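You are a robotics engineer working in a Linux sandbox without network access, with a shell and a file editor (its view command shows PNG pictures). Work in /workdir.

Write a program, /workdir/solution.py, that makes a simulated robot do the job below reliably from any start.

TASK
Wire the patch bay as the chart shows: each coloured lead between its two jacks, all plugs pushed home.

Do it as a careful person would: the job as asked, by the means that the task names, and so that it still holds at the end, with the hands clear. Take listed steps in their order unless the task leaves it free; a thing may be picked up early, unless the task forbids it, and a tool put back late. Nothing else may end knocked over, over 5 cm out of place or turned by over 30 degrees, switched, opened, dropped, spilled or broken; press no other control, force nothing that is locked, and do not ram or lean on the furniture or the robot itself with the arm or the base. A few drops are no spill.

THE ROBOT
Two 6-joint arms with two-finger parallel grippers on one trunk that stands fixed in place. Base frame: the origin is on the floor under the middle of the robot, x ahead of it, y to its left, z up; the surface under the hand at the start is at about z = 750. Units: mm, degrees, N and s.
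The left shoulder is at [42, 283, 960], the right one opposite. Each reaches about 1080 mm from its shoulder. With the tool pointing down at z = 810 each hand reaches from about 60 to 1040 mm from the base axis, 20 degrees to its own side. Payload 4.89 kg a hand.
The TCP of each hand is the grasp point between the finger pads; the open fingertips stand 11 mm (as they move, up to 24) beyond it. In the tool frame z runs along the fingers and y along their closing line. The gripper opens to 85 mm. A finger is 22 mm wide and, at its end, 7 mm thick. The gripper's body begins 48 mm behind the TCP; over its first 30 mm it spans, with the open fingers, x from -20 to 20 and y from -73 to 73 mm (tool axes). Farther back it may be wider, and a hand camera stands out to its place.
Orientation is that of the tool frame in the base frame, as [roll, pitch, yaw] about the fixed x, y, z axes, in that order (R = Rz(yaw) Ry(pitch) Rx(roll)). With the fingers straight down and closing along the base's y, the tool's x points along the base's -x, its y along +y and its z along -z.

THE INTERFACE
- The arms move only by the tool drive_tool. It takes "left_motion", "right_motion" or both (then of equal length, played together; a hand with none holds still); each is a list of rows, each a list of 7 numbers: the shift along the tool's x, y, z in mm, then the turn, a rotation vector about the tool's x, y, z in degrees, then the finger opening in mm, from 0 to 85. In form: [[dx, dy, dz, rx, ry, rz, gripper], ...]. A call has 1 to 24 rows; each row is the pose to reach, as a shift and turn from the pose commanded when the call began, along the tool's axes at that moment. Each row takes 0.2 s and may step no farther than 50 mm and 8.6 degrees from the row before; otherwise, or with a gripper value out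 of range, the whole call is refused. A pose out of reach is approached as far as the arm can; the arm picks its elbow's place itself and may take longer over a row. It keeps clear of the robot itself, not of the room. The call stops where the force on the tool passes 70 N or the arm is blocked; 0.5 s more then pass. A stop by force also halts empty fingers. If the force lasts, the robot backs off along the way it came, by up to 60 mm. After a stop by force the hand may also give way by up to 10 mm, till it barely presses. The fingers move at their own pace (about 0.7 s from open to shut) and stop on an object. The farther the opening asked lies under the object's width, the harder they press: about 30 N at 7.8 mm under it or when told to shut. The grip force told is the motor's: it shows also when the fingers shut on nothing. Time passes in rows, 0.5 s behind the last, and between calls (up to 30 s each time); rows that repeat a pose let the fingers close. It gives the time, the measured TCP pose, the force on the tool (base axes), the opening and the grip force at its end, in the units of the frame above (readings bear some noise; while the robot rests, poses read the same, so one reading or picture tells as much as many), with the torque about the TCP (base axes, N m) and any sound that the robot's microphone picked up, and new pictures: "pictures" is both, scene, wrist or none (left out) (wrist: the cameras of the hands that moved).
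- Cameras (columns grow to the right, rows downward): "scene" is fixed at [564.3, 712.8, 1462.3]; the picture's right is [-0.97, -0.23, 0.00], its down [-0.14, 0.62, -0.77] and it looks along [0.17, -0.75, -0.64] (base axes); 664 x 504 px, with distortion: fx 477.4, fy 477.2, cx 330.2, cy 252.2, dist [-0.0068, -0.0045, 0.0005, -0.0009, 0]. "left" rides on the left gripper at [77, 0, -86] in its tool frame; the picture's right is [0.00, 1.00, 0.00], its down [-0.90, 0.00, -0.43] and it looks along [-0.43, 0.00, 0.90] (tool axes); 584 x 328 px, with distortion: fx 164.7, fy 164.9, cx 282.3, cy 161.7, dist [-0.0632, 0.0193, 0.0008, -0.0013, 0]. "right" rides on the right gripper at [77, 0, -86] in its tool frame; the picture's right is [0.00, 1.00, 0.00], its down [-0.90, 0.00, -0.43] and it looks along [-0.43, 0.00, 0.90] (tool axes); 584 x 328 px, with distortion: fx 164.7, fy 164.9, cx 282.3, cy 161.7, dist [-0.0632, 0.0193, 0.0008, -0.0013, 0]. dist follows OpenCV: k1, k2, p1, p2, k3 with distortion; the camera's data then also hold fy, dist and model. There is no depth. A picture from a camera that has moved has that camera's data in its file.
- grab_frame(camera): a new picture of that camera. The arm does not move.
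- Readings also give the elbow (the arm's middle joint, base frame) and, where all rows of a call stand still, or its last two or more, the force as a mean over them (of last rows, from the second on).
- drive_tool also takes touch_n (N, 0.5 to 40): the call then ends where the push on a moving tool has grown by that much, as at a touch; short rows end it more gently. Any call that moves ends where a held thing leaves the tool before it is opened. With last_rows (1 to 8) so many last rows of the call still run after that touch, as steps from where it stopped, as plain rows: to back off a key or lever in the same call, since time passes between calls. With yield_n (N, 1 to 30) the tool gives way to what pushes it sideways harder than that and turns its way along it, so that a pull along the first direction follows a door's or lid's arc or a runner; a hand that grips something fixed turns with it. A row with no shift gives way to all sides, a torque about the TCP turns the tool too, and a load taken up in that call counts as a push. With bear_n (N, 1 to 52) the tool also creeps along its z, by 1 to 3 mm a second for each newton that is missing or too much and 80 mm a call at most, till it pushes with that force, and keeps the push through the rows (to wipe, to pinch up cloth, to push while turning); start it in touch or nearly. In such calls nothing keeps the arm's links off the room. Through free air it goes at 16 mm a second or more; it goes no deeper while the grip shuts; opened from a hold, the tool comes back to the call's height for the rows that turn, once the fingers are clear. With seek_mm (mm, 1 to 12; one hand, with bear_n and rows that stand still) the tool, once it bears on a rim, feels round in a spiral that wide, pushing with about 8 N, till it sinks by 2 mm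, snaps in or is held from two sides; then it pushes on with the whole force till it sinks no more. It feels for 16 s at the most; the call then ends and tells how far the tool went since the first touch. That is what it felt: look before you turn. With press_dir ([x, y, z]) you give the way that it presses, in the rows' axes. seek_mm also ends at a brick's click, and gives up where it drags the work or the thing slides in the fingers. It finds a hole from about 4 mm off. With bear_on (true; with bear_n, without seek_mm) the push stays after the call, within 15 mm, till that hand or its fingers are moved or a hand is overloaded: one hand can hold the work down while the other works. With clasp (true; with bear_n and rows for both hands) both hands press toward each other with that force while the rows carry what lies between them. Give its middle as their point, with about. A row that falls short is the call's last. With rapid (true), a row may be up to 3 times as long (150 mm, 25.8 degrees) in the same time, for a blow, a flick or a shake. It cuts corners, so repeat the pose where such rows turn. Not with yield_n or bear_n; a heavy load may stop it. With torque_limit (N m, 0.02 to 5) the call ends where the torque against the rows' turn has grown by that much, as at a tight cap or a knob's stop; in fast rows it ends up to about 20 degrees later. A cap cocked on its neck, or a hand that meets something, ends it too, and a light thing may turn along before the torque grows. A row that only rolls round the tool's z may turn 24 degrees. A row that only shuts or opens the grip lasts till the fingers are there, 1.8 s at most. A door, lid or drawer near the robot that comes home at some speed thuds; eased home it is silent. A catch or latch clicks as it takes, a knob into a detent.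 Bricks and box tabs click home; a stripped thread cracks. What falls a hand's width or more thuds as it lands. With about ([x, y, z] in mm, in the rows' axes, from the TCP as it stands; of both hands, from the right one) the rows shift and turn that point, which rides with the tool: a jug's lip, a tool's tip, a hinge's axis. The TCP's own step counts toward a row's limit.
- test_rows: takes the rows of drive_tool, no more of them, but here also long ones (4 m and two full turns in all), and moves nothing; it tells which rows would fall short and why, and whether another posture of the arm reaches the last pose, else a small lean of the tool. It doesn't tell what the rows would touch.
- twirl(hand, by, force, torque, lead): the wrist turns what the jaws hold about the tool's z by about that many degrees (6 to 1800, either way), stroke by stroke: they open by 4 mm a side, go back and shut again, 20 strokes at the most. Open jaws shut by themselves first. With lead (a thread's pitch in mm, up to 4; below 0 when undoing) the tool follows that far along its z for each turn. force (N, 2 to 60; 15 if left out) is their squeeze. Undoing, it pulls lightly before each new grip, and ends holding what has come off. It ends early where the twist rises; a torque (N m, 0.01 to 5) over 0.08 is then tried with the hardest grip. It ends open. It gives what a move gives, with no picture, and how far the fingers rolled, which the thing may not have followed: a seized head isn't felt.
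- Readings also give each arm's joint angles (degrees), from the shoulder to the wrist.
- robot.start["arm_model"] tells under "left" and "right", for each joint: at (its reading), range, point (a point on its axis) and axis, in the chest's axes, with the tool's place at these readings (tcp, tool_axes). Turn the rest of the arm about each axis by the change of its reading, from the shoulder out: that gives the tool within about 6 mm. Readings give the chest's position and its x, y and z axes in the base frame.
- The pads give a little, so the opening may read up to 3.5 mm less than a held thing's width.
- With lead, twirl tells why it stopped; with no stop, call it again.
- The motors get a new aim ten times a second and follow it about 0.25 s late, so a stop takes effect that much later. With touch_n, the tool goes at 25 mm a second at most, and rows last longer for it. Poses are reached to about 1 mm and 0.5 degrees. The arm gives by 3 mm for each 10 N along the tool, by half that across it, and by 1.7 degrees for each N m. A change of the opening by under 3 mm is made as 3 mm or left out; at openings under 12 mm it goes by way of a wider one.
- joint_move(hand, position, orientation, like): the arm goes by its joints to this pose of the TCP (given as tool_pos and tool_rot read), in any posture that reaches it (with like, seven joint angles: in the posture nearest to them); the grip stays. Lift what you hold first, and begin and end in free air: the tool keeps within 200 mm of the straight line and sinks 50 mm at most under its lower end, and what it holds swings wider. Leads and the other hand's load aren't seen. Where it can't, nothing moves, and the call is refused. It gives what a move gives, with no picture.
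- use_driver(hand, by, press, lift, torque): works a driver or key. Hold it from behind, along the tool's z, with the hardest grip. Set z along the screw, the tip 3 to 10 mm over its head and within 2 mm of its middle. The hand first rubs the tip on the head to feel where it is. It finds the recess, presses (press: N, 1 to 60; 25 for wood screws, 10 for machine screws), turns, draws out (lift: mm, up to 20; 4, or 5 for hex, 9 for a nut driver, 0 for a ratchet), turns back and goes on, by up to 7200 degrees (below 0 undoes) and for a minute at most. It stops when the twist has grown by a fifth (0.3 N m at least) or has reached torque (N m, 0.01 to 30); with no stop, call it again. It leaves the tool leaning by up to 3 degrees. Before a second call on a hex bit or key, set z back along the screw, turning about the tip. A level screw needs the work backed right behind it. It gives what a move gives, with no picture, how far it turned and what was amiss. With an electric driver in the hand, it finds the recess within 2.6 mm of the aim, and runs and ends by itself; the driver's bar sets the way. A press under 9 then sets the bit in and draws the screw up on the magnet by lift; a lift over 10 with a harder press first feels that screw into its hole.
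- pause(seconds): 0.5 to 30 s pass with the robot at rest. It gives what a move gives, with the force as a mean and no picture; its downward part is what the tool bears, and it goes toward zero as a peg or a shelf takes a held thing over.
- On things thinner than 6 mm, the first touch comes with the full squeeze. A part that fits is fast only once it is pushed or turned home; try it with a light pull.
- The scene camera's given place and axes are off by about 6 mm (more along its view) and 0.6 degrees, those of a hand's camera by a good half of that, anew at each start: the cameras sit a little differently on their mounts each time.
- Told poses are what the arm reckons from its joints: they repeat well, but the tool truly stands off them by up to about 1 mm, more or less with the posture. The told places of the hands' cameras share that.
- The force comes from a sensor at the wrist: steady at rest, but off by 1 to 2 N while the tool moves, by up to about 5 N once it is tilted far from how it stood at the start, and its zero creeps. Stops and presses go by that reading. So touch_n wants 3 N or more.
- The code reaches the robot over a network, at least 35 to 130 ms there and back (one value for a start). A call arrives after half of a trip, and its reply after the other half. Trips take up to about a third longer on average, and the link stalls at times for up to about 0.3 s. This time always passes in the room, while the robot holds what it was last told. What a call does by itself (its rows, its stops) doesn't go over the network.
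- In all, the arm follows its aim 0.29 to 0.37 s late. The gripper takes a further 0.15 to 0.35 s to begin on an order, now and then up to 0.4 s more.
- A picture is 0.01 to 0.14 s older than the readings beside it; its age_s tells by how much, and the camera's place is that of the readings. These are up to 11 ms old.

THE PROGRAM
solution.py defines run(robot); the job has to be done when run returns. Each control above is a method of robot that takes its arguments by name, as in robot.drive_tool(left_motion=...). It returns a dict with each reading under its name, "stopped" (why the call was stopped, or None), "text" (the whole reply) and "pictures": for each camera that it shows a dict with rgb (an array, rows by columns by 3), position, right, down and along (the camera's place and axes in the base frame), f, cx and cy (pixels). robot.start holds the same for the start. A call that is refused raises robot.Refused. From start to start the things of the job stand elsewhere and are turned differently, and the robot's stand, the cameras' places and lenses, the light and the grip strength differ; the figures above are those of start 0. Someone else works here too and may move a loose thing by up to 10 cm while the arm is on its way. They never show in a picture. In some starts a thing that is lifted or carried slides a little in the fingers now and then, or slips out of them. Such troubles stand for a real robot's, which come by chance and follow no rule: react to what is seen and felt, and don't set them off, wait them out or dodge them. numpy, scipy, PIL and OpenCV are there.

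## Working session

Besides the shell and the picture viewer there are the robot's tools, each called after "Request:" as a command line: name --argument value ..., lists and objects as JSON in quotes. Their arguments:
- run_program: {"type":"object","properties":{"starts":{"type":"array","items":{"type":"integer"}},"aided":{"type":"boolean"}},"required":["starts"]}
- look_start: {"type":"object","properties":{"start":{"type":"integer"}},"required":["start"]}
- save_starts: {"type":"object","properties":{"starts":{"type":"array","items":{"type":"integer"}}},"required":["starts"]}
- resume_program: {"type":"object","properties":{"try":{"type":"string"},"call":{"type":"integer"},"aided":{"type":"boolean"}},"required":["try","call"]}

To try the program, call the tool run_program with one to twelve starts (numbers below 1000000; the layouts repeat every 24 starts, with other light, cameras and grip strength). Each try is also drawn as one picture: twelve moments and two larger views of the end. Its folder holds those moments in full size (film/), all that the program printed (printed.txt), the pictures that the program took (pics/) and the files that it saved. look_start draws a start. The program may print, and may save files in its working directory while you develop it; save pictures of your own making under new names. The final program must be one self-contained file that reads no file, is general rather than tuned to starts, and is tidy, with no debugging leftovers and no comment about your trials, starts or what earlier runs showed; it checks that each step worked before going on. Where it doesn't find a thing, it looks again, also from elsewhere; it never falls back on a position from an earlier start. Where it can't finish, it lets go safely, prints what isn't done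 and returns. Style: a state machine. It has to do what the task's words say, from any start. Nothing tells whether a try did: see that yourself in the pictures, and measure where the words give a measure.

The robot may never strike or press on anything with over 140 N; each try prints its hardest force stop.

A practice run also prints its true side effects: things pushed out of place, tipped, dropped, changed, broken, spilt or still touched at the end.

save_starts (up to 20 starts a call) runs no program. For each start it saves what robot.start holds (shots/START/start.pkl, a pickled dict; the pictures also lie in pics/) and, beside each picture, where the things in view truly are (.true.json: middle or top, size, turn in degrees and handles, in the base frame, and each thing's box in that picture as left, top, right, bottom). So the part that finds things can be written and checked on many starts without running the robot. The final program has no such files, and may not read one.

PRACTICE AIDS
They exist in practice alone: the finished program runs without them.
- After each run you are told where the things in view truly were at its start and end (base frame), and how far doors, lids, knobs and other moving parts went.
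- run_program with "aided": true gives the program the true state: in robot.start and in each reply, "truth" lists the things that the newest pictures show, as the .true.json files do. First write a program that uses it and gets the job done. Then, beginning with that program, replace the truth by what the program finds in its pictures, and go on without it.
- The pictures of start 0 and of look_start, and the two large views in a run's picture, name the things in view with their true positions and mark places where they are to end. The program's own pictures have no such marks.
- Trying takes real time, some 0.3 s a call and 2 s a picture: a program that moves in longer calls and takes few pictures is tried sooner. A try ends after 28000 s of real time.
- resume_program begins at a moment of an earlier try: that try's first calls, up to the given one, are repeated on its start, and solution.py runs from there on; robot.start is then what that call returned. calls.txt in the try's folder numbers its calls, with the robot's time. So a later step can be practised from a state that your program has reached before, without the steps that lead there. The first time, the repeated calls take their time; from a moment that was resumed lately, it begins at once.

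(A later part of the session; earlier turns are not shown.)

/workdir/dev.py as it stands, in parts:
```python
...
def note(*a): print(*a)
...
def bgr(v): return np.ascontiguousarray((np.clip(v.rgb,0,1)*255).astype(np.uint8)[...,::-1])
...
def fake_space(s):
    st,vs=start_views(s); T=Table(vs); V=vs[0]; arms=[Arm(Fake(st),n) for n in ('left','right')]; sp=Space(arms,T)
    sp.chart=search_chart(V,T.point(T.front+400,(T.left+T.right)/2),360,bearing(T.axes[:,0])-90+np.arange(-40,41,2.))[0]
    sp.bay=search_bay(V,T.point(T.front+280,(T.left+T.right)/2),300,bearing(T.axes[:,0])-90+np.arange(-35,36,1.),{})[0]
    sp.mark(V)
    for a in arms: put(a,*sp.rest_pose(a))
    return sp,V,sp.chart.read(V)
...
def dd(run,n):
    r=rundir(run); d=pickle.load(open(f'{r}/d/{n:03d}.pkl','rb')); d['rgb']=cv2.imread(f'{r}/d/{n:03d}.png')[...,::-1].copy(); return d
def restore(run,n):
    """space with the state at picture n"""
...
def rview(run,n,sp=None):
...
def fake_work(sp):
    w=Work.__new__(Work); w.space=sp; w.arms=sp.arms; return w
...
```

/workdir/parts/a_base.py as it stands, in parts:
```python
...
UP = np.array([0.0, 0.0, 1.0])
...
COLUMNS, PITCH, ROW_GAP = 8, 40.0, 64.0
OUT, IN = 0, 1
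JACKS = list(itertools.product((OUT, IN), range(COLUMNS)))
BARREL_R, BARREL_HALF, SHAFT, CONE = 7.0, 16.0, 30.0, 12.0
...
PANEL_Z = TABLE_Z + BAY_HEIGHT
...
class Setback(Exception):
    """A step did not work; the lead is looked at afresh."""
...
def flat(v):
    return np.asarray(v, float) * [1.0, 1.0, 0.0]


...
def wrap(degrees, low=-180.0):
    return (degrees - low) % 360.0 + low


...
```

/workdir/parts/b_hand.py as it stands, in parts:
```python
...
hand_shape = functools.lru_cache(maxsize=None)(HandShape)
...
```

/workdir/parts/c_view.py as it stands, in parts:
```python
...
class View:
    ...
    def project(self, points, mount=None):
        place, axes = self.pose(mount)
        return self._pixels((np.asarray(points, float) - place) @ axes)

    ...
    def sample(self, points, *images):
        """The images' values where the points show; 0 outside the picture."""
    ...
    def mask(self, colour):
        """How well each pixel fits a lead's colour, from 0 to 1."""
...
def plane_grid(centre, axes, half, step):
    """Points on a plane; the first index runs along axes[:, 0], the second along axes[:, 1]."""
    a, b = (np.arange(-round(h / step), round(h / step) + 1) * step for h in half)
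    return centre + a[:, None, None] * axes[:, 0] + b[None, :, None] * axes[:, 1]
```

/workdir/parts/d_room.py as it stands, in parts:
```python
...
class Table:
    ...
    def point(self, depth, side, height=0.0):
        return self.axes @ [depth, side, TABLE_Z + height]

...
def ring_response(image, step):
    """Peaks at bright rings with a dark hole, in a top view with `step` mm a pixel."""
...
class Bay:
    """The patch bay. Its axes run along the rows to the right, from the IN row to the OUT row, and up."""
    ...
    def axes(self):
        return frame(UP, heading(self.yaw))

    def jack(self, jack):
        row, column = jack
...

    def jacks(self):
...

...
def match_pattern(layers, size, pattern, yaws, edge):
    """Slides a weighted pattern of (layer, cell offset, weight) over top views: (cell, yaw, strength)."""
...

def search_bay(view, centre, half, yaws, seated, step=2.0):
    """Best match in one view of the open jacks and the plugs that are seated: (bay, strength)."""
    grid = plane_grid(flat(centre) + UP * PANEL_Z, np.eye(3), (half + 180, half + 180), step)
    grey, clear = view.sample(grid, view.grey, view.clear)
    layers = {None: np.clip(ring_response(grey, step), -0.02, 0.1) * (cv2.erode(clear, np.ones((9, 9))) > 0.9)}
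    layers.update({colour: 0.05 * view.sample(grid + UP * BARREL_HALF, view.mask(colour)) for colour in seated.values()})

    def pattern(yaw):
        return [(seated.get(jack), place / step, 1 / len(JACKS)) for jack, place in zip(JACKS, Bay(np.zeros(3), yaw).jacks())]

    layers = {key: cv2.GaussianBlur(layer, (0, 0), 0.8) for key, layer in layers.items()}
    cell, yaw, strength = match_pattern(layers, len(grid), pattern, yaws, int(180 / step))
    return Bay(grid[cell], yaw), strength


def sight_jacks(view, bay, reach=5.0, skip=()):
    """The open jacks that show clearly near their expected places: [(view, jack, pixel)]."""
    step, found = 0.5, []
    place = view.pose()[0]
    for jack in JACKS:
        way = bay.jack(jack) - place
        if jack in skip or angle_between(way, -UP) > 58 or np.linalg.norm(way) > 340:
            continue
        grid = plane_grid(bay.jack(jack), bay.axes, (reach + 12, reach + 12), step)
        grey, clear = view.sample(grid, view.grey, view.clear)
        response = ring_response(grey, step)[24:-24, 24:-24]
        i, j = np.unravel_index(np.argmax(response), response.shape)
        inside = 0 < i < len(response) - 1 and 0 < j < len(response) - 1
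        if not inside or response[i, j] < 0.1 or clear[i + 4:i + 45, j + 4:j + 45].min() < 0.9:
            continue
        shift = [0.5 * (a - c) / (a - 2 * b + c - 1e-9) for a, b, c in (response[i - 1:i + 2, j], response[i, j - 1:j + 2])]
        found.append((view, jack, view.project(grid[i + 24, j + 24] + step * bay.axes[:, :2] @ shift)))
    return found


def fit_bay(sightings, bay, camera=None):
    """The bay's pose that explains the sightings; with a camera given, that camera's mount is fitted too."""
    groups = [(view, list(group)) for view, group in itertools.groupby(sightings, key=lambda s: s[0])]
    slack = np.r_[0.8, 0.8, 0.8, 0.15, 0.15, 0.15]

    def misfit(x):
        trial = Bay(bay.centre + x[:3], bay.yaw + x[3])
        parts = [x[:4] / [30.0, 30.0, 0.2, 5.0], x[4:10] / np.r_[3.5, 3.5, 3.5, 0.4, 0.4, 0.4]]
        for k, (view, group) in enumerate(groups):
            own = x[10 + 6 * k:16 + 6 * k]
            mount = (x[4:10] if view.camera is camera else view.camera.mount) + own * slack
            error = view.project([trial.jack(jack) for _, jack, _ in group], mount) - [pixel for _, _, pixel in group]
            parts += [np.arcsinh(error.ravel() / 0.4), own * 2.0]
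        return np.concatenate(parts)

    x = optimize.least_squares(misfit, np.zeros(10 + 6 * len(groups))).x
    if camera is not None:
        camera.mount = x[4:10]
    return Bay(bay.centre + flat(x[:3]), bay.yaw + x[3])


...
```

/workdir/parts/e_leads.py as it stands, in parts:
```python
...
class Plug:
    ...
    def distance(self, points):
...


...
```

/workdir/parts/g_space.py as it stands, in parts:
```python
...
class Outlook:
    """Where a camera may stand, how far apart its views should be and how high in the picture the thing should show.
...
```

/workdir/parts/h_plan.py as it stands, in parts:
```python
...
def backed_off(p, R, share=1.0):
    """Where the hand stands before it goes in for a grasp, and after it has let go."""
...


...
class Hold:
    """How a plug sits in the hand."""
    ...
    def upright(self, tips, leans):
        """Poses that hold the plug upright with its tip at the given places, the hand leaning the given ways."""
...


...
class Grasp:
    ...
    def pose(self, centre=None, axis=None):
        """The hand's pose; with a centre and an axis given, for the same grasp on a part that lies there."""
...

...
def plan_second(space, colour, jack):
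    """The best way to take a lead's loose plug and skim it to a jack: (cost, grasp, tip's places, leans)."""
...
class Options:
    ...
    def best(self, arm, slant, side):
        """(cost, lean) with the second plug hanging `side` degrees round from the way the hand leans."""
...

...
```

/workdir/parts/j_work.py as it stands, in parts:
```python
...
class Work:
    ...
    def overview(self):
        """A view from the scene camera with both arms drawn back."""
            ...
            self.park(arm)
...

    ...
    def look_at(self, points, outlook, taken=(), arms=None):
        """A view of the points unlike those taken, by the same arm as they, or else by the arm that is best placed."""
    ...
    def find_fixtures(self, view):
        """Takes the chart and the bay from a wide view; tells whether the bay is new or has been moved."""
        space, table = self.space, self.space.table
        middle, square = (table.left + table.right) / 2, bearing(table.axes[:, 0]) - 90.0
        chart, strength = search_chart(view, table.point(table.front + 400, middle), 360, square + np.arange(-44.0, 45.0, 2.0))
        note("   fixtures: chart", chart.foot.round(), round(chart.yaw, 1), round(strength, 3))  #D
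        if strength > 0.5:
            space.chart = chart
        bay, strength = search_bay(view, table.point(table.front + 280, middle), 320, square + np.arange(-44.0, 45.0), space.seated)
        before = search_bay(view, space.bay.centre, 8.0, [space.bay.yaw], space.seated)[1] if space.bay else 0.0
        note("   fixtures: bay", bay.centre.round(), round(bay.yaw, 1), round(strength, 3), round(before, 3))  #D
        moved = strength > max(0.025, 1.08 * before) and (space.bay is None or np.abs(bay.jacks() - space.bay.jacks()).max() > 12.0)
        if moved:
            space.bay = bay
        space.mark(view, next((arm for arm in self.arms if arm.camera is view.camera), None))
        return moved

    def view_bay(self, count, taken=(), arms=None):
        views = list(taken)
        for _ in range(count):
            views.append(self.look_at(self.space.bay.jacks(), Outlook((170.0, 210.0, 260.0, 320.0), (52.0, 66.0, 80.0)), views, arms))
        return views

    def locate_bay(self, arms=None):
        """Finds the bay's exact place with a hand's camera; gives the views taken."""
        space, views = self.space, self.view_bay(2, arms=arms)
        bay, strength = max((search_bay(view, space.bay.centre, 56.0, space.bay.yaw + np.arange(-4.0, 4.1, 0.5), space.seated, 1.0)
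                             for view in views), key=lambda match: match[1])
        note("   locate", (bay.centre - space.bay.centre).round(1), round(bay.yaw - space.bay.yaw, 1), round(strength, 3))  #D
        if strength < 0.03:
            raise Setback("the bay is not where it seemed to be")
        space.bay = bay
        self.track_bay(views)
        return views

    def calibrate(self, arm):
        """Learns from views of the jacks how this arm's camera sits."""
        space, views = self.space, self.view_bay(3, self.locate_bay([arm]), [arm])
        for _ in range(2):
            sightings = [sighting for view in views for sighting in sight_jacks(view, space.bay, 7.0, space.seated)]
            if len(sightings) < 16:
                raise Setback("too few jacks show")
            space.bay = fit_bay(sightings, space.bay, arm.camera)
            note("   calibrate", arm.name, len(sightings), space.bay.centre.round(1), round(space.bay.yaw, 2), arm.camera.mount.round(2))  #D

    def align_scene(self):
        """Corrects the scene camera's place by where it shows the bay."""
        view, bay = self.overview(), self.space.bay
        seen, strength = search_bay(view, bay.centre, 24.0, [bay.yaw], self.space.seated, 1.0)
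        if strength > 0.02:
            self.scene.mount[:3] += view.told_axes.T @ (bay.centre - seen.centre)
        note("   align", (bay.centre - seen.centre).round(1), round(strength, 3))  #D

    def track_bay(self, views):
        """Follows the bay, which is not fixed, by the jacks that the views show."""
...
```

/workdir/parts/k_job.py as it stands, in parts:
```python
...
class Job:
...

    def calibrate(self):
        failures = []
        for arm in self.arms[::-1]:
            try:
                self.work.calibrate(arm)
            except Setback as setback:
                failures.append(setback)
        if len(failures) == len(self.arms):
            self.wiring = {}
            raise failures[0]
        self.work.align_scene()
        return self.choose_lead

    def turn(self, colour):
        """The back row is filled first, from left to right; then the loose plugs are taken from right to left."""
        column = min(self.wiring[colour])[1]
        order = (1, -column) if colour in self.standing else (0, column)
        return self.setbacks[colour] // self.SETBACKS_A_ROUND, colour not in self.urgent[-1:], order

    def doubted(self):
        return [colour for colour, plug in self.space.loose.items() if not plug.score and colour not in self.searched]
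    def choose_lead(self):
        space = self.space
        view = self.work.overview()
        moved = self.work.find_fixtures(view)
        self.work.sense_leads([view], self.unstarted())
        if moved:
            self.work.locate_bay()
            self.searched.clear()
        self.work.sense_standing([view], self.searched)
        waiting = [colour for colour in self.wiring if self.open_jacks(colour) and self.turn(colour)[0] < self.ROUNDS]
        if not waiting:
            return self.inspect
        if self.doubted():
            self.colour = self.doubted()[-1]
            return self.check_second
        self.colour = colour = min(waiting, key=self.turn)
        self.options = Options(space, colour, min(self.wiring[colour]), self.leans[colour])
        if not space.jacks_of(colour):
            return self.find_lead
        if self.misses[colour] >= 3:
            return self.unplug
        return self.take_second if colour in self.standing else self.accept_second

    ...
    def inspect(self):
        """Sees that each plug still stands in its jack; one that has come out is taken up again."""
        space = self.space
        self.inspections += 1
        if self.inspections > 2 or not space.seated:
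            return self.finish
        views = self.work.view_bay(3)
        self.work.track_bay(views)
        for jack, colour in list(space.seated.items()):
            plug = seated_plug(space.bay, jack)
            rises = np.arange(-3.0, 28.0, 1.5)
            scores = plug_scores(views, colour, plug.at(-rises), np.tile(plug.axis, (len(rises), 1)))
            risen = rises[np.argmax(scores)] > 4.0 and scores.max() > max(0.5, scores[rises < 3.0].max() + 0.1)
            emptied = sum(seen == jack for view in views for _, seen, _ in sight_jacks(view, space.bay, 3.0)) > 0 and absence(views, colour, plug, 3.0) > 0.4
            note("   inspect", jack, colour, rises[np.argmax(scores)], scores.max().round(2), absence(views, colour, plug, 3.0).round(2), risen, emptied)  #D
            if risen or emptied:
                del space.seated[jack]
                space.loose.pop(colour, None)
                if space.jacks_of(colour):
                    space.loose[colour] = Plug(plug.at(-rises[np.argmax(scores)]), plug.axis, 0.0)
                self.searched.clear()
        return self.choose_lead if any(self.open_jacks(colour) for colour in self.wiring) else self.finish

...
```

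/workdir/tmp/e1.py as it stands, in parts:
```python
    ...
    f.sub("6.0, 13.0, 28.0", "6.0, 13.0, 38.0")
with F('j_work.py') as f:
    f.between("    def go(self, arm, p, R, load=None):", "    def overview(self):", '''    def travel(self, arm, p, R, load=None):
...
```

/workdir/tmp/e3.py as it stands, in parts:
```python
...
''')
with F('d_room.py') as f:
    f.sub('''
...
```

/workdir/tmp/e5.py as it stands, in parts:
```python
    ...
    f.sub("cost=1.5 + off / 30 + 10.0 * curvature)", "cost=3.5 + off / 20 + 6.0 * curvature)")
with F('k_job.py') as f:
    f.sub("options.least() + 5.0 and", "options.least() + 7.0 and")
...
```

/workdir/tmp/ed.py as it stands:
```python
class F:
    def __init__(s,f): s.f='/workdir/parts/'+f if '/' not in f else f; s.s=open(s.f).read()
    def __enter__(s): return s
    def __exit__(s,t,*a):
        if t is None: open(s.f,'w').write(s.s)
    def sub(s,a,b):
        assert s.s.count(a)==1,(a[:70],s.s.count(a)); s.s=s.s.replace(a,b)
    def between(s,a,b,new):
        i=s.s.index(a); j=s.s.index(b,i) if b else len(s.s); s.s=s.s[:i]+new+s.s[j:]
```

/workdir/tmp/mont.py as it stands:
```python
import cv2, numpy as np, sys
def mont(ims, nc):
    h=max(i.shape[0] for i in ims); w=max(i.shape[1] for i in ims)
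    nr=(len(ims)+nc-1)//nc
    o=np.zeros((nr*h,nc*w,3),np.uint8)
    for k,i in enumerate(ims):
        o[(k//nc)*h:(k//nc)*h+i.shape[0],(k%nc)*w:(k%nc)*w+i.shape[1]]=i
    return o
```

```bash
cd /workdir && tmp/lg 016_start17 0 100 150 | grep -v "'red'" ; grep -h locate runs/01[56]*/log.txt | awk '{print $NF}' | sort -n | tr '\n' ' '; python3 tmp/pm.py 2 1 016s2/3 4 5 6
```

```text
[ 0.0 c0 p0] STATE survey None
[ 10.3 c5 p1] fixtures: bay [851. -90. 802.] -106.1 0.066 0.0
[ 10.3 c6 p2] fixtures: bay [851. -90. 802.] -106.1 0.067 0.067
[ 21.2 c10 p4] locate [-4. -2. 0.] 0.0 0.096
[ 54.5 c23 p9] locate [12. 42. 0.] -0.5 0.056
[ 76.9 c32 p13] align [-1. -1. 0.] 0.076
[ 76.9 c33 p14] fixtures: bay [851. -90. 802.] -106.1 0.064 0.058
[ 87.5 c37 p16] locate [-2. -2. 0.] 0.0 0.1
[ 87.5 c37 p16] STATE find_lead red
[ 98.8 c43 p19] direct 3.0 least 2.5 2 plugs ('right', 35.0, 0.5, -90, (2.508768238736506, 240.0))
[ 98.8 c43 p19] STATE take_first red
0.025 0.031 0.052 0.053 0.054 0.056 0.061 0.062 0.062 0.079 0.079 0.081 0.088 0.088 0.089 0.089 0.089 0.091 0.092 0.093 0.094 0.095 0.095 0.096 0.096 0.096 0.096 0.096 0.096 0.097 0.097 0.098 0.098 0.098 0.098 0.098 0.099 0.099 0.099 0.099 0.099 0.099 0.1 
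```

View /workdir/tmp/v.png

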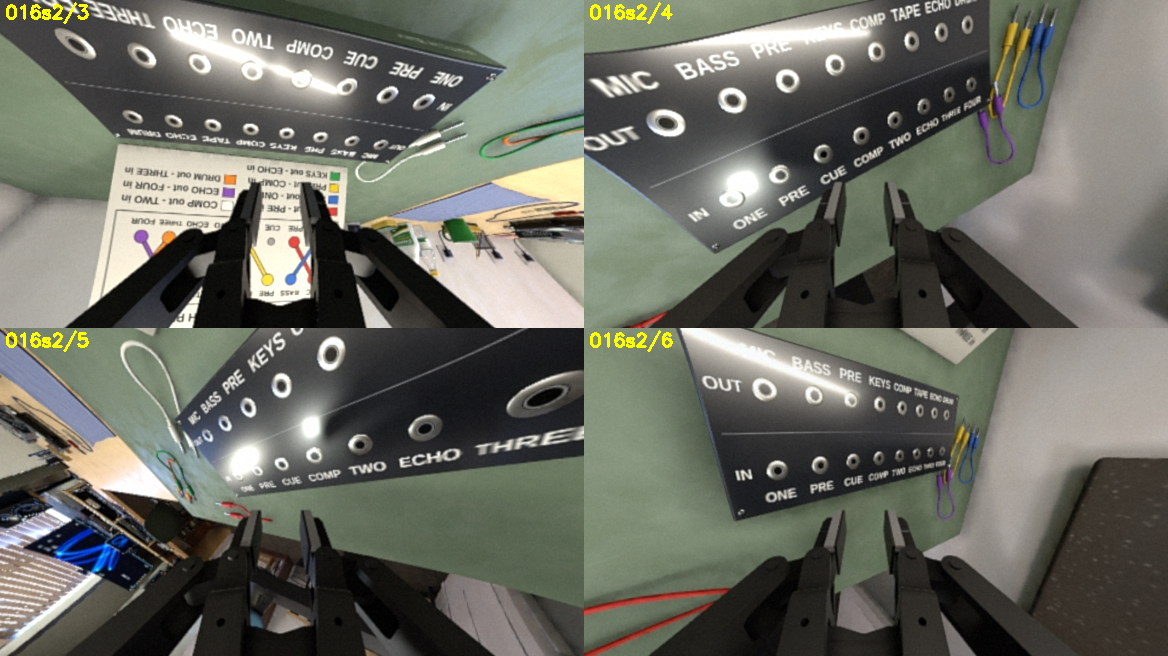

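```bash
cd /workdir/tmp && cat > e6.py <<'EOF'
from ed import F
with F('d_room.py') as f:
    f.between('def search_bay(', 'def sight_jacks(', '''def search_bay(views, centre, half, yaws, seated, step=2.0, slack=0):
    """Best match in the views of the open jacks and the plugs that are seated, each within the slack: (bay, strength)."""
    grid = plane_grid(flat(centre) + UP * PANEL_Z, np.eye(3), (half + 190, half + 190), step)
    layers, disc = collections.defaultdict(float), cv2.getStructuringElement(cv2.MORPH_ELLIPSE, (2 * int(slack / step) + 1,) * 2)
    for view in views:
        grey, clear = view.sample(grid, view.grey, view.clear)
        shown = {colour: 0.05 * view.sample(grid + UP * BARREL_HALF, view.mask(colour)) for colour in seated.values()}
        shown[None] = np.clip(ring_response(grey, step), -0.02, 0.1) * (cv2.erode(clear, np.ones((9, 9))) > 0.9)
        for key, layer in shown.items():
            layers[key] += cv2.GaussianBlur(cv2.dilate(layer, disc), (0, 0), 0.8 + slack / 3) / len(views)

    def pattern(yaw):
        bay = Bay(np.zeros(3), yaw)
        return ([(seated.get(jack), bay.jack(jack) / step, 1 / len(JACKS)) for jack in JACKS]
                + [(None, bay.jack(beyond) / step, -1 / len(JACKS)) for beyond in itertools.product((OUT, IN), (-1, COLUMNS))])

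    cell, yaw, strength = match_pattern(layers, len(grid), pattern, yaws, int(190 / step))
    return Bay(grid[cell], yaw), strength


''')
with F('j_work.py') as f:
    f.sub('search_bay(view, table.point(', 'search_bay([view], table.point(')
    f.sub('search_bay(view, space.bay.centre, 8.0', 'search_bay([view], space.bay.centre, 8.0')
    f.sub('search_bay(view, bay.centre, 24.0', 'search_bay([view], bay.centre, 24.0')
    f.between('        space, views = self.space, self.view_bay(2, arms=arms)', '        note("   locate"', '''        space, views = self.space, self.view_bay(3, arms=arms)
        bay, strength = search_bay(views, space.bay.centre, 56.0, space.bay.yaw + np.arange(-4.0, 4.1, 0.5), space.seated, 1.0, 4.0)
''')
    f.sub('self.view_bay(3, self.locate_bay([arm]), [arm])\n        for _ in range(2):', 'self.view_bay(2, self.locate_bay([arm]), [arm])\n        for least in (12, 24, 36):')
    f.sub('if len(sightings) < 16:', 'if len(sightings) < least:')
EOF
python3 e6.py; cd ..; sed -i 's/search_bay(V,/search_bay([V],/' dev.py; cat > tmp/c1.py <<'EOF'
from dev import *
import re
for r in sorted(glob.glob('/workdir/runs/01[56]*')):
    run=r.split('/')[-1]; sp=restore(run,19 if 'start17' in run else 15); true=sp.bay
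    first=Bay(*dd(run,3)['bay']); out=[]
    ds=[dd(run,n) for n in range(3,14)]
    for cam in ('right','left'):
        ns=[n for n,d in zip(range(3,14),ds) if d['cam']==cam]
        if not ns: continue
        vs=[rview(run,n,sp) for n in ns]
        for v in vs: v.camera=vs[0].camera
        vs[0].camera.mount=np.zeros(6)
        bay,s=search_bay(vs[:3],first.centre,56.,first.yaw+np.arange(-4,4.1,.5),{},1.,4.)
        al=max(search_bay(vs[:3],bay.centre+k*40*bay.axes[:,0],5.,bay.yaw+np.arange(-1,1.1,.5),{},1.,4.)[1] for k in (-1,1))
        e=(bay.centre-true.centre)[:2].round(); cnt=[]
        sg=[x for v in vs[:3] for x in sight_jacks(v,bay,6.)]; bay=fit_bay(sg,bay)
        for _ in range(3):
            sg=[x for v in vs for x in sight_jacks(v,bay,7.)]; cnt.append(len(sg)); bay=fit_bay(sg,bay,vs[0].camera)
        out.append(f'{cam[0]}{len(ns)} {e} {s:.3f}/{al:.3f} {cnt} {(bay.centre-true.centre)[:2].round(1)} m{vs[0].camera.mount[:3].round(1)}')
    V=rview(run,1,sp); T=sp.table
    b,s=search_bay([V],T.point(T.front+280,(T.left+T.right)/2),320,true.yaw+np.arange(-3,4.),{})
    al=max(search_bay([V],b.centre+k*40*b.axes[:,0],6.,b.yaw+np.arange(-1,1.1,1),{})[1] for k in (-1,1))
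    print(run[2:],' | '.join(out),'| S',(b.centre-true.centre)[:2].round(),f'{s:.3f}/{al:.3f}')
EOF
./py tmp/c1.py
```

```text
5_start0 r5 [1. 3.] 0.089/0.073 [67, 67, 67] [1.  2.1] m[ 1.5 -1.8  2.6] | l5 [ 1. -0.] 0.087/0.077 [72, 73, 73] [ 0. -0.] m[-0.2  0.6 -1.6] | S [-3. 10.] 0.066/0.050
5_start10 r5 [0. 4.] 0.072/0.059 [48, 66, 66] [2.  1.4] m[ 4.2 -1.3  2.6] | l5 [-1. -1.] 0.077/0.065 [64, 68, 68] [ 0. -0.] m[-2.5 -0.8 -3.7] | S [-2.  1.] 0.060/0.049
5_start11 r5 [ 2. -0.] 0.077/0.066 [70, 70, 70] [2.  0.7] m[-2.3 -1.6 -4.3] | l5 [5. 4.] 0.069/0.057 [45, 74, 73] [ 0. -0.] m[1.4 3.6 2.3] | S [ 8. 13.] 0.079/0.059
5_start14 r5 [-2. -1.] 0.081/0.071 [65, 68, 68] [-1.8 -1.3] m[-0.8  1.2 -5.5] | l5 [-1.  2.] 0.075/0.071 [58, 62, 62] [-0.5 -0.4] m[-1.4  1.1 -8.2] | S [ 8. -6.] 0.073/0.057
5_start4 r2 [-1. -2.] 0.067/0.060 [22, 29, 29] [-1.7 -2.1] m[ 2.9  2.9 -8.2] | l7 [0. 1.] 0.082/0.071 [67, 68, 68] [0. 0.] m[ 1.1  2.1 -3.9] | S [5. 4.] 0.048/0.037
5_start5 r5 [ 3. -1.] 0.090/0.075 [69, 68, 68] [2.6 0.2] m[-0.7 -1.5  4.7] | l5 [-0.  1.] 0.089/0.076 [72, 72, 72] [ 0. -0.] m[ 3.  -0.2 -1.4] | S [9. 7.] 0.070/0.058
5_start6 r5 [1. 1.] 0.077/0.065 [56, 70, 70] [ 1.6 -0.2] m[ 3.7 -2.1 -1.4] | l5 [ 1. -2.] 0.081/0.070 [68, 72, 72] [ 0.5 -1.9] m[-1.2  4.1 -2.8] | S [-4.  0.] 0.082/0.060
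5_start9 r5 [1. 2.] 0.088/0.079 [58, 64, 64] [0.3 2. ] m[ 1.6 -1.9  5.9] | l5 [0. 1.] 0.091/0.078 [70, 70, 70] [-0.  0.] m[-0.1  1.5  1. ] | S [10.  1.] 0.073/0.056
6_start1 r5 [ 0. -1.] 0.081/0.071 [62, 62, 62] [ 0.5 -2.2] m[ 2.  -0.3  2.2] | l5 [0. 1.] 0.088/0.073 [71, 71, 71] [-0.  0.] m[ 2.1 -0.7  0.6] | S [-21.  -1.] 0.074/0.056
6_start12 r5 [-2.  2.] 0.078/0.065 [64, 71, 71] [-2.   2.4] m[1.6 1.7 4.3] | l5 [2. 1.] 0.080/0.070 [61, 68, 68] [0. 0.] m[ 3.2  0.1 -0. ] | S [-7. -1.] 0.067/0.054
6_start13 r5 [3. 2.] 0.086/0.071 [71, 70, 70] [3.1 0.7] m[1.4 2.8 2.7] | l5 [-1.  1.] 0.074/0.064 [59, 72, 72] [-0. -0.] m[ 0.5 -2.6 -4.7] | S [-3.  4.] 0.047/0.039
6_start15 r5 [-2.  0.] 0.091/0.073 [70, 69, 69] [-1.5 -0.1] m[ 2.2  0.6 -1.8] | l5 [0. 1.] 0.085/0.072 [70, 72, 72] [0. 0.] m[ 2.3  0.6 -4.3] | S [-2.  0.] 0.075/0.056
6_start17 r5 [-0.  1.] 0.092/0.077 [70, 70, 70] [-0.  -0.2] m[-1.4 -0.9  0.6] | l5 [ 3. -0.] 0.084/0.075 [68, 68, 68] [1.9 0.5] m[-1.6 -0.3  5.8] | S [2. 2.] 0.067/0.056
6_start19 r5 [3. 0.] 0.082/0.067 [67, 70, 70] [ 2.7 -1. ] m[ 2.6 -1.9  1. ] | l5 [-0.  0.] 0.089/0.076 [71, 71, 71] [-0.  0.] m[ 0.3 -0.8 -2.7] | S [ 1. -9.] 0.075/0.058
6_start2 r5 [-4. 39.] 0.056/0.054 [43, 55, 55] [-5.3 38.2] m[ 1.3  0.  10.8] | l5 [ 1. -0.] 0.086/0.076 [66, 67, 67] [ 0. -0.] m[-0.2  0.6  5.1] | S [-1.  3.] 0.043/0.036
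6_start20 r5 [-0. -2.] 0.093/0.072 [70, 70, 70] [-0.6 -2.3] m[ 0.6 -0.2  1.1] | l5 [1. 1.] 0.078/0.068 [75, 74, 74] [ 0. -0.] m[2.5 1.3 4.8] | S [-21.   6.] 0.048/0.038
6_start23 r5 [1. 4.] 0.087/0.075 [66, 66, 66] [1.8 2.5] m[ 0.3 -1.7 -0.7] | l5 [-1. -0.] 0.082/0.072 [69, 69, 69] [-0. -0.] m[-2.7 -3.   1.6] | S [10.  1.] 0.057/0.049
6_start3 l9 [-1. -0.] 0.090/0.073 [68, 68, 68] [0. 0.] m[ 0.6 -1.6 -3.1] | S [ 6. -5.] 0.059/0.044
6_start7 r5 [-2.  2.] 0.088/0.077 [66, 66, 66] [-1.6  1.4] m[-0.6 -1.1 -3.5] | l5 [-1.  0.] 0.088/0.074 [66, 66, 66] [-0. -0.] m[-1.7  0.2 -4.1] | S [-4.  6.] 0.073/0.058
6_start8 r5 [-0. -1.] 0.093/0.074 [70, 70, 70] [-1.1 -1.9] m[ 0.6 -0.9 -1. ] | l5 [2. 1.] 0.083/0.076 [65, 66, 66] [ 0. -0.] m[ 0.8  1.  -1.9] | S [-0. -1.] 0.056/0.048
```

```bash
cd /workdir/tmp && cat > e6.py <<'EOF'
from ed import F
with F('j_work.py') as f:
    f.between('    def view_bay(', '    def align_scene(', '''    def view_bay(self, count, arms=None):
        views = []
        for _ in range(count):
            views.append(self.look_at(self.space.bay.jacks(), Outlook((170.0, 210.0, 260.0, 320.0), (52.0, 66.0, 80.0)), views, arms))
        return views

    def locate_bay(self, views, shifts=(0.0,)):
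        """Finds the bay near its place in a hand's views, and which of the shifts of the camera along its view fits best."""
        space, camera, matches = self.space, views[0].camera, []
        for mount in camera.mount + np.outer(shifts, np.eye(6)[2]):
            camera.mount = mount
            matches.append((*search_bay(views, space.bay.centre, 56.0, space.bay.yaw + np.arange(-4.0, 4.1, 0.5), space.seated, 1.0, 4.0), mount))
        bay, strength, camera.mount = max(matches, key=lambda match: match[1])
        note("   locate", (bay.centre - space.bay.centre).round(1), round(bay.yaw - space.bay.yaw, 1), camera.mount[2].round(1), round(strength, 3))  #D
        if strength < 0.03:
            raise Setback("the bay is not where it seemed to be")
        space.bay = bay

    def calibrate(self, arm):
        """Learns from views of the jacks how this arm's camera sits."""
        space, views = self.space, self.view_bay(5, [arm])
        arm.camera.mount = np.zeros(6)
        self.locate_bay(views, (0.0, -6.0, 6.0, -12.0, 12.0))
        for least in (16, 30, 45):
            sightings = [sighting for view in views for sighting in sight_jacks(view, space.bay, 7.0, space.seated)]
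            if len(sightings) < least:
                raise Setback("too few jacks show")
            space.bay = fit_bay(sightings, space.bay, arm.camera)
            note("   calibrate", arm.name, len(sightings), space.bay.centre.round(1), round(space.bay.yaw, 2), arm.camera.mount.round(2))  #D

''')
with F('d_room.py') as f:
    f.sub('np.r_[3.5, 3.5, 3.5, 0.4, 0.4, 0.4]', 'np.r_[3.0, 3.0, 5.0, 0.4, 0.4, 0.4]')
    f.sub('np.zeros(10 + 6 * len(groups))).x', 'np.r_[np.zeros(4), camera.mount if camera else np.zeros(6), np.zeros(6 * len(groups))]).x')
with F('k_job.py') as f:
    f.between('    def calibrate(self):', '    def turn(', '''    def calibrate(self):
        """Calibrates each hand's camera that can see the bay."""
        done = []
        for arm in 2 * self.arms[::-1]:
            if arm not in done:
                self.work.find_fixtures(self.work.overview())
                try:  #D
                    self.work.calibrate(arm); done.append(arm)  #D
                except Setback as e: note("   not calibrated", arm.name, e)  #D
                continue  #D
                with contextlib.suppress(Setback):
                    self.work.calibrate(arm)
                    done.append(arm)
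        if not done:
            self.wiring = {}
            raise Setback("the bay could not be looked at")
        self.work.align_scene()
        return self.choose_lead

''')
    f.sub('''            self.work.locate_bay()
''','''            views = self.work.view_bay(3)
            self.work.locate_bay(views)
            self.work.track_bay(views)
''')
EOF
python3 e6.py; cd ..; cat > tmp/c1.py <<'EOF'
from dev import *
import dev
log=[]
dev.note=lambda *a: log.append(a)
for run in ['016_start2','015_start14','015_start4','015_start10','015_start11','016_start12']:
    sp=restore(run,15); true=sp.bay; w=fake_work(sp); out=[]
    ds=[dd(run,n) for n in range(3,14)]
    for arm in sp.arms:
        ns=[n for n,d in zip(range(3,14),ds) if d['cam']==arm.name]
        vs=[rview(run,n,sp) for n in ns]; arm.camera=vs[0].camera
        for v in vs: v.camera=arm.camera
        w.view_bay=lambda *a: vs; sp.bay=Bay(*dd(run,3)['bay']); log.clear(); t=time.time()
        try: w.calibrate(arm)
        except Setback as e: out.append(str(e))
        out.append(f'{arm.name[0]} {log[0][3:]} {[l[2] for l in log[1:]]} {(sp.bay.centre-true.centre)[:2].round(1)} {arm.camera.mount[:3].round(1)} {time.time()-t:.0f}s')
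    print(run,*out)
EOF
./py tmp/c1.py; tmp/lg 016_start20 1900 9999 170 | tail -42
```

```text
016_start2 l (6.0, 0.091) [67, 67, 67] [ 0. -0.] [-0.2  0.6  5.1] 6s r (12.0, 0.083) [59, 59, 59] [ 2.  -1.1] [ 1.3  0.  10.8] 6s
015_start14 l (-6.0, 0.091) [62, 62, 62] [-0.5 -0.4] [-1.4  1.1 -8.2] 7s r (-6.0, 0.087) [69, 68, 68] [-1.8 -1.3] [-0.8  1.2 -5.5] 10s
015_start4 l (0.0, 0.064) [66, 68, 68] [0. 0.] [ 1.1  2.1 -3.9] 8s too few jacks show r (-6.0, 0.079) [29] [-1.7 -2.1] [ 2.9  2.8 -8.3] 2s
015_start10 l (-6.0, 0.085) [68, 68, 68] [-0. -0.] [-2.5 -0.8 -3.7] 7s r (0.0, 0.071) [50, 66, 66] [2.  1.4] [ 4.1 -1.2  2.6] 6s
015_start11 l (6.0, 0.08) [70, 73, 73] [ 0. -0.] [1.4 3.6 2.3] 7s r (-6.0, 0.085) [69, 70, 70] [2.  0.7] [-2.3 -1.6 -4.3] 6s
016_start12 l (0.0, 0.08) [64, 68, 68] [ 0. -0.] [ 3.2  0.1 -0. ] 6s r (6.0, 0.091) [70, 71, 71] [-2.   2.4] [1.6 1.7 4.3] 7s
[2276.6 c1103 p270] peck 1 240 -0.0
[2283.8 c1109 p270] peck 1 120 0.2
[2294.0 c1118 p270] peck 1 300 0.2
[2303.2 c1126 p270] peck 2 0 0.2
[2315.3 c1136 p270] peck 2 180 10.9
[2353.7 c1154 p272] fixtures: bay [ 763. -125. 802.] -114.4 0.055 0.049
[2353.7 c1154 p272] STATE take_second red
[2364.3 c1158 p274] second [[-13.0, -29.0, 24.0, 0.74, [0.47, -0.04]]]
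[2364.3 c1158 p274] TRUE along 0.9 off [ 2.9 1.4 -0. ] ang 24.8
[2367.4 c1160 p275] second [[-13.0, -29.0, 24.0, 0.8, [0.47, -0.04]]]
[2367.4 c1160 p275] TRUE along 0.8 off [ 2.9 1.4 -0. ] ang 24.7
[2367.4 c1160 p275] second plan 2.5 left 35.0 0.0 28.0 leans [-126, -126, -126, -126, -111, -111, -96, -81, -81, -81] [[-20, -32], [-40, -48], [-40, -64], [-20, -80], [
[2377.2 c1163 p276] last look [ 0.6 -0.1 -0.5] 0.2 0.72 0.98 | TRUE along 1.4 off [ 3.3 1.5 -0. ] ang 24.5
[2382.4 c1165 p276] width 14.1 26.9 [-0. -0.1 0.1] [-1.1 -0.8 1.6]
[2395.8 c1171 p278] in hand TRUE along 1.1 off [-0.6 -0. -0. ] ang 1.1
[2402.9 c1177 p278] peck 0 0 0.8
[2411.1 c1184 p278] peck 1 0 0.9
[2420.3 c1192 p278] peck 1 180 0.7
[2429.4 c1200 p278] peck 1 60 0.9
[2436.7 c1206 p278] peck 1 240 0.7
[2443.9 c1212 p278] peck 1 120 0.5
[2452.2 c1219 p278] peck 1 300 0.9
[2460.2 c1226 p278] peck 2 0 0.9
[2470.2 c1234 p278] peck 2 180 11.9
[2510.4 c1252 p280] fixtures: bay [ 763. -125. 802.] -114.4 0.05 0.045
[2510.4 c1252 p280] STATE inspect red
[2525.6 c1259 p283] inspect (0, 0) red 9.0 0.09 0.15 False False
[2525.6 c1259 p283] inspect (0, 1) blue 10.5 0.51 0.02 False False
[2525.6 c1259 p283] inspect (0, 2) yellow 7.5 0.54 0.0 False False
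[2525.6 c1259 p283] inspect (0, 3) green 4.5 0.42 0.16 False False
[2525.6 c1259 p283] inspect (0, 4) white 3.0 0.23 0.01 False False
[2525.6 c1259 p283] inspect (0, 6) purple 4.5 0.29 0.28 False False
[2525.6 c1259 p283] inspect (0, 7) orange -1.5 0.52 0.11 False False
[2525.6 c1259 p283] inspect (1, 6) orange 0.0 0.33 0.17 False False
[2525.6 c1259 p283] inspect (1, 7) purple -1.5 0.49 0.0 False False
[2525.6 c1259 p283] inspect (1, 4) white -3.0 0.02 0.11 False False
[2525.6 c1259 p283] inspect (1, 5) green 0.0 0.45 0.0 False False
[2525.6 c1259 p283] inspect (1, 3) yellow 1.5 0.42 0.0 False False
[2525.6 c1259 p283] inspect (1, 0) blue 10.5 0.2 0.07 False False
[2525.6 c1259 p283] inspect (1, 1) red 12.0 0.38 0.01 False False
[2525.6 c1259 p283] STATE finish red
[2533.9 c1260 p283] END real 2489
```

```bash
cd /workdir && grep -h "fixtures: bay" runs/016_start20/log.txt | awk '{print $1,$2,$3,$6,$7,$8,$9,$10}' | sed 's/  */ /g' | awk 'NR%4==0' | tr '\n' ';'; echo; tmp/lg 016_start20 1700 2010 210 | grep -v -E "peck|TRUE along.*[0-9]$" | head -50
```

```text
[ 175.1 c82 bay [875. -95. 802.] -89.4;[ 376.0 c175 bay [875. -95. 802.] -89.4;[ 665.2 c310 bay [875. -95. 802.] -89.4;[ 906.6 c416 bay [875. -95. 802.] -89.4;[1323.2 c610 p163] [875. -97. 802.] -89.4 0.049;[1558.4 c736 p187] [875. -97. 802.] -89.4 0.048;[1791.4 c855 p213] [875. -97. 802.] -89.4 0.05;[1937.5 c917 p235] [ 757. -125. 802.] -113.4;[2086.7 c990 p256] [ 757. -125. 802.] -113.4;
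[1791.4 c855 p213] fixtures: bay [875. -97. 802.] -89.4 0.05 0.051
[1791.4 c855 p213] STATE take_second green
[1801.8 c860 p215] second [[-22.0, -34.0, 26.0, 0.68, [0.39, -0.24]]]
[1805.5 c862 p216] second [[-22.0, -34.0, 27.0, 0.76, [0.31, -0.14]]]
[1811.9 c864 p217] fixtures: bay [875. -97. 802.] -89.4 0.05 0.049
[1811.9 c864 p217] STATE check_second red
[1819.5 c868 p219] second [[-9.0, -42.0, 26.0, 0.67, [0.42, 0.03]]]
[1823.1 c870 p220] second [[-10.0, -41.0, 25.0, 0.66, [0.42, 0.03]]]
[1831.3 c873 p221] fixtures: bay [875. -97. 802.] -89.4 0.05 0.049
[1831.3 c873 p221] STATE take_second green
[1842.9 c878 p223] second [[-18.0, -38.0, 28.0, 0.63, [0.02, 0.23]]]
[1846.7 c880 p224] second [[-22.0, -34.0, 26.0, 0.65, [0.45, -0.26]]]
[1851.0 c882 p225] second [[-21.0, -35.0, 27.0, 0.71, [0.27, -0.11]]]
[1855.2 c884 p226] second [[-22.0, -34.0, 26.0, 0.75, [0.42, -0.22]]]
[1860.2 c886 p227] second [[-22.0, -34.0, 26.0, 0.78, [0.42, -0.23]]]
[1860.2 c886 p227] second plan 8.3 right 45.0 1.2 28.0 leans [-61, -76, -91, -91, -91, -91, -91, -91, -91, -91, -91] [[-20, -32], [-20, -32], [-20, -32], [-20, -48], [0, -64], [0, -80], [20, -96], [40, -96], 
[1872.7 c892 p228] width 14.1 27.3 [-0.3 -0.5 -0. ] [1.6 0.3 0.9]
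[1878.4 c894 p228] creep stop stopped in row 17 (right hand): the force on the tool changed by as much as was asked; the [ 4.6 0.7 -1.7] [852. -58. 865.]
[1879.9 c895 p228] creep stop stopped in row 4 (right hand): the force on the tool changed by as much as was asked; the [ 1.6 -0.5 -1. ] [850. -58. 866.]
[1883.7 c896 p228] creep stop stopped in row 12 (right hand): the force on the tool changed by as much as was asked; the [-2.6 2.1 1.8] [806. -87. 866.]
[1883.7 c896 p228] SETBACK stopped in row 12 (right hand): the force on the tool changed by as much as was asked; the commanded pose now lies on the row's line, as far along as the tool got
[1887.6 c898 p228] sound ['heard: pop']
[1892.5 c900 p228] sound ['heard: thud']
[1892.5 c900 p228] tug stopped in row 5 (right hand): the force on the tool changed by as much as was asked; the commanded pose now lies on the [ 3. 0.5 -1.4] [3.1 0.8 1.7] [773. -88. 919.] 3
[1892.5 c900 p228] SETBACK a cord holds the hand back
[1892.5 c900 p228] STATE shake_off green
[1913.1 c905 p229] fixtures: bay [ 757. -125. 802.] -113.4 0.061 0.002
[1922.2 c909 p231] locate [-1. 0. 0.] -0.5 0.062
[1922.2 c909 p231] STATE check_second green
[1928.3 c913 p233] second [[-18.0, -45.0, 25.0, 0.8, [0.42, -0.25]]]
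[1931.2 c915 p234] second [[-18.0, -45.0, 25.0, 0.83, [0.4, -0.23]]]
[1937.5 c917 p235] fixtures: bay [ 757. -125. 802.] -113.4 0.061 0.059
[1937.5 c917 p235] STATE check_second yellow
[1945.8 c921 p237] second [[-31.0, -57.0, 27.0, 0.67, [0.29, 0.14]]]
[1948.2 c923 p238] second [[-31.0, -58.0, 27.0, 0.72, [0.29, 0.14]]]
[1954.8 c925 p239] fixtures: bay [ 757. -125. 802.] -113.4 0.061 0.058
[1954.8 c925 p239] STATE check_second blue
[1963.8 c929 p241] second [[-23.0, -33.0, 24.0, 0.57, [0.27, 0.44]]]
[1967.3 c931 p242] second [[-0.0, -116.0, -32.0, 0.76, [0.37, -0.48]]]
[1971.1 c933 p243] second [[-0.0, -116.0, -30.0, 0.73, [0.37, -0.49]]]
[1978.0 c935 p244] fixtures: bay [ 757. -125. 802.] -113.4 0.061 0.058
[1978.0 c935 p244] STATE check_second red
[1987.8 c939 p246] second [[-12.0, -42.0, 25.0, 0.88, [0.43, 0.04]], [-20.0, -17.0, 13.0, 0.74, [0.28, 0.27]]]
[1990.3 c941 p247] second [[-9.0, -41.0, 25.0, 0.83, [0.43, 0.01]]]
[1996.1 c943 p248] fixtures: bay [ 757. -125. 802.] -113.4 0.061 0.061
[1996.1 c943 p248] STATE take_second green
[2006.5 c948 p250] second [[-17.0, -46.0, 25.0, 0.72, [0.29, -0.12]]]
```

```bash
cd /workdir && cat > tmp/c2.py <<'EOF'
from dev import *
ims=[]
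for n in (221,229):
    v=rview('016_start20',n); c=v.project(np.array([830,-100,830.])).astype(int); im=bgr(v)[max(c[1]-90,0):c[1]+90,c[0]-130:c[0]+130]; ims.append(cv2.resize(im,(584,404),interpolation=cv2.INTER_CUBIC))
b=[bgr(rview('016_start20',n)) for n in (227,228)]
cv2.imwrite('tmp/v.png',np.vstack([np.hstack(ims),np.hstack(b)]))
EOF
./py tmp/c2.py; ls runs/016_start20; sed -n '890,900p' runs/016_start20/calls.txt | cut -c1-250
```

```text
calls.txt
d
film
film.png
log.txt
pics
printed.txt
solution.py
890 1869.8 s drive_tool
891 1870.7 s drive_tool
892 1872.7 s drive_tool
893 1874.0 s drive_tool
894 1878.4 s drive_tool
895 1879.9 s drive_tool
896 1883.7 s drive_tool
897 1885.6 s drive_tool
898 1887.6 s drive_tool
899 1890.9 s drive_tool
900 1892.5 s drive_tool
```

View /workdir/tmp/v.png

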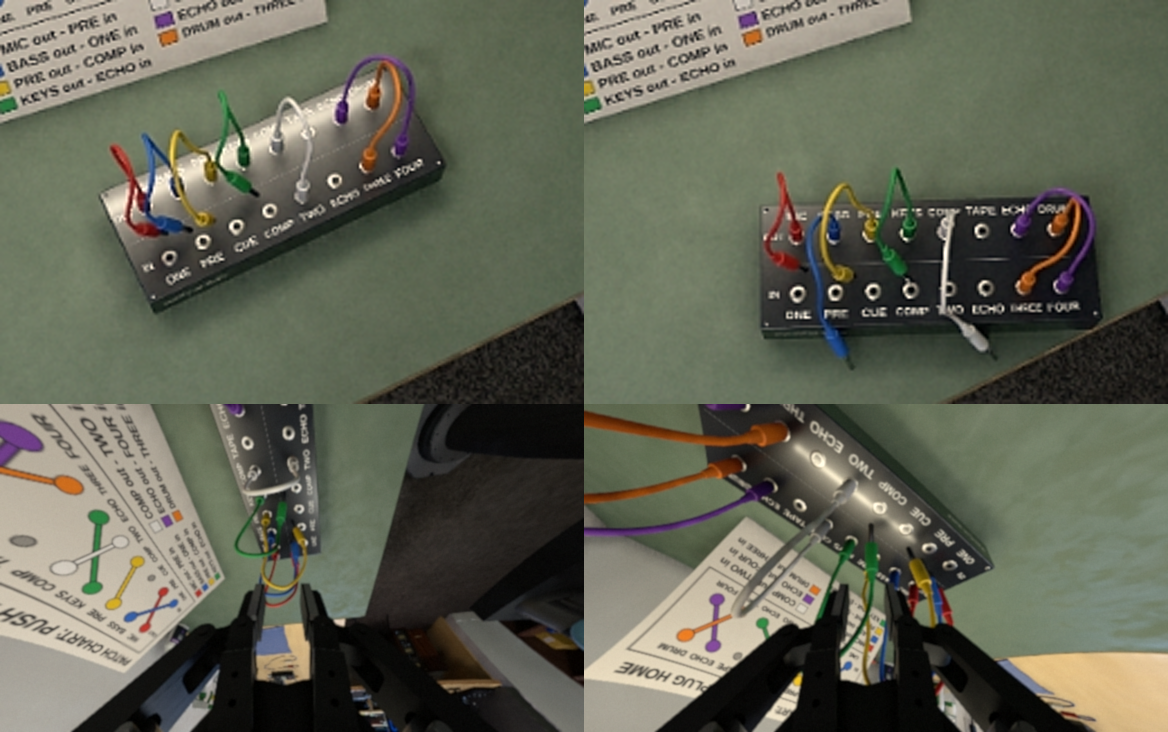

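```bash
cd /workdir && cat > tmp/c3.py <<'EOF'
from dev import *
run='016_start20'; sp=restore(run,228)
cost,g,tips,leans=plan_second(sp,'green',(1,5)); print(cost,g.arm.name,g.slant,g.cost,wrap(leans-sp.bay.yaw).round())
cord=sp.cord('white'); print('doubt',np.round(sp.sags['white'].doubt,1))
print(((cord[::3,:3]-sp.bay.jack((0,3)))@sp.bay.axes).round().tolist())
p,R=g.pose(); hold=Hold(g.slant,12.)
poses=[(backed_off(p,R,s),R,28.) for s in (1,.65,.3,0)]+[(a,b,14.) for a,b in zip(*hold.upright(tips,leans))]
for p,R,o in poses:
    loc=(cord[:,:3]-p)@R; d=hand_shape(o).distance(loc); k=np.argmin(d)
    print(((p-sp.bay.jack((0,3)))@sp.bay.axes).round(),round(float(d[k]),1),k,loc[k].round(),'n<3:',(d<3).sum(),'top',loc[13].round())
v=rview(run,228,sp); im=cv2.resize(bgr(v),None,fx=2,fy=2)
for c in ('white','green'):
    for b in sp.cord(c): cv2.circle(im,tuple((v.project(b[:3])*2).astype(int).tolist()),3,(255,0,255),-1)
cv2.imwrite('tmp/v.png',im[:,150:900])
EOF
./py tmp/c3.py; grep -h "creep stop" runs/01[56]*/log.txt | wc -l; grep -c " tug " runs/016*/log.txt | tr '\n' ' '
```

```text
8.31698406126704 left 45.0 1.151328504556659 [-61. -76. -91. -91. -91. -91. -91. -91. -91. -91. -91.]
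doubt 3.0
[[40.0, 0.0, 44.0], [41.0, -1.0, 72.0], [44.0, -4.0, 101.0], [47.0, -11.0, 128.0], [49.0, -26.0, 153.0], [48.0, -51.0, 144.0], [45.0, -62.0, 116.0], [42.0, -65.0, 89.0], [40.0, -64.0, 63.0]]
[-22. -59. 120.] 19.7 15 [ 29. -66. -20.] n<3: 0 top [ 14. -78. -24.]
[-22. -53.  99.] 13.1 15 [ 27. -67. -42.] n<3: 0 top [ 12. -80. -47.]
[-22. -46.  77.] 11.3 14 [ 17. -75. -68.] n<3: 0 top [ 10. -82. -69.]
[-22. -41.  59.] 12.8 15 [ 22. -70. -83.] n<3: 0 top [  8. -83. -88.]
[-14. -43.  68.] -4.0 17 [-10. -44. -72.] n<3: 2 top [-45. -58. -80.]
[-17. -44.  68.] -1.5 19 [ -4. -54. -52.] n<3: 4 top [-57. -66. -69.]
[-20. -45.  68.] 11.9 18 [-23. -65. -46.] n<3: 0 top [-70. -69. -56.]
[-20. -61.  68.] 18.1 19 [-26. -64. -30.] n<3: 0 top [-81. -69. -45.]
[ -0. -77.  68.] 15.8 21 [-24. -42.  -7.] n<3: 0 top [-92. -49. -34.]
[ -0. -93.  68.] 24.6 23 [-23. -41.  17.] n<3: 0 top [-103.  -49.  -22.]
[  20. -109.   68.] 19.7 24 [-28. -20.  35.] n<3: 0 top [-115.  -28.  -11.]
[  40. -109.   68.] 19.6 24 [-28.  -0.  35.] n<3: 0 top [-114.   -8.  -11.]
[  60. -109.   68.] 19.7 24 [-28.  20.  35.] n<3: 0 top [-114.   12.  -11.]
[ 80. -93.  68.] 24.6 23 [-22.  39.  17.] n<3: 0 top [-103.   31.  -23.]
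[ 80. -77.  68.] 12.8 21 [-23.  38.  -7.] n<3: 0 top [-92.  31. -34.]
3
runs/016_start1/log.txt:0 runs/016_start12/log.txt:0 runs/016_start13/log.txt:0 runs/016_start15/log.txt:0 runs/016_start17/log.txt:0 runs/016_start19/log.txt:0 runs/016_start2/log.txt:0 runs/016_start20/log.txt:1 runs/016_start23/log.txt:0 runs/016_start3/log.txt:0 runs/016_start7/log.txt:0 runs/016_start8/log.txt:0 
```

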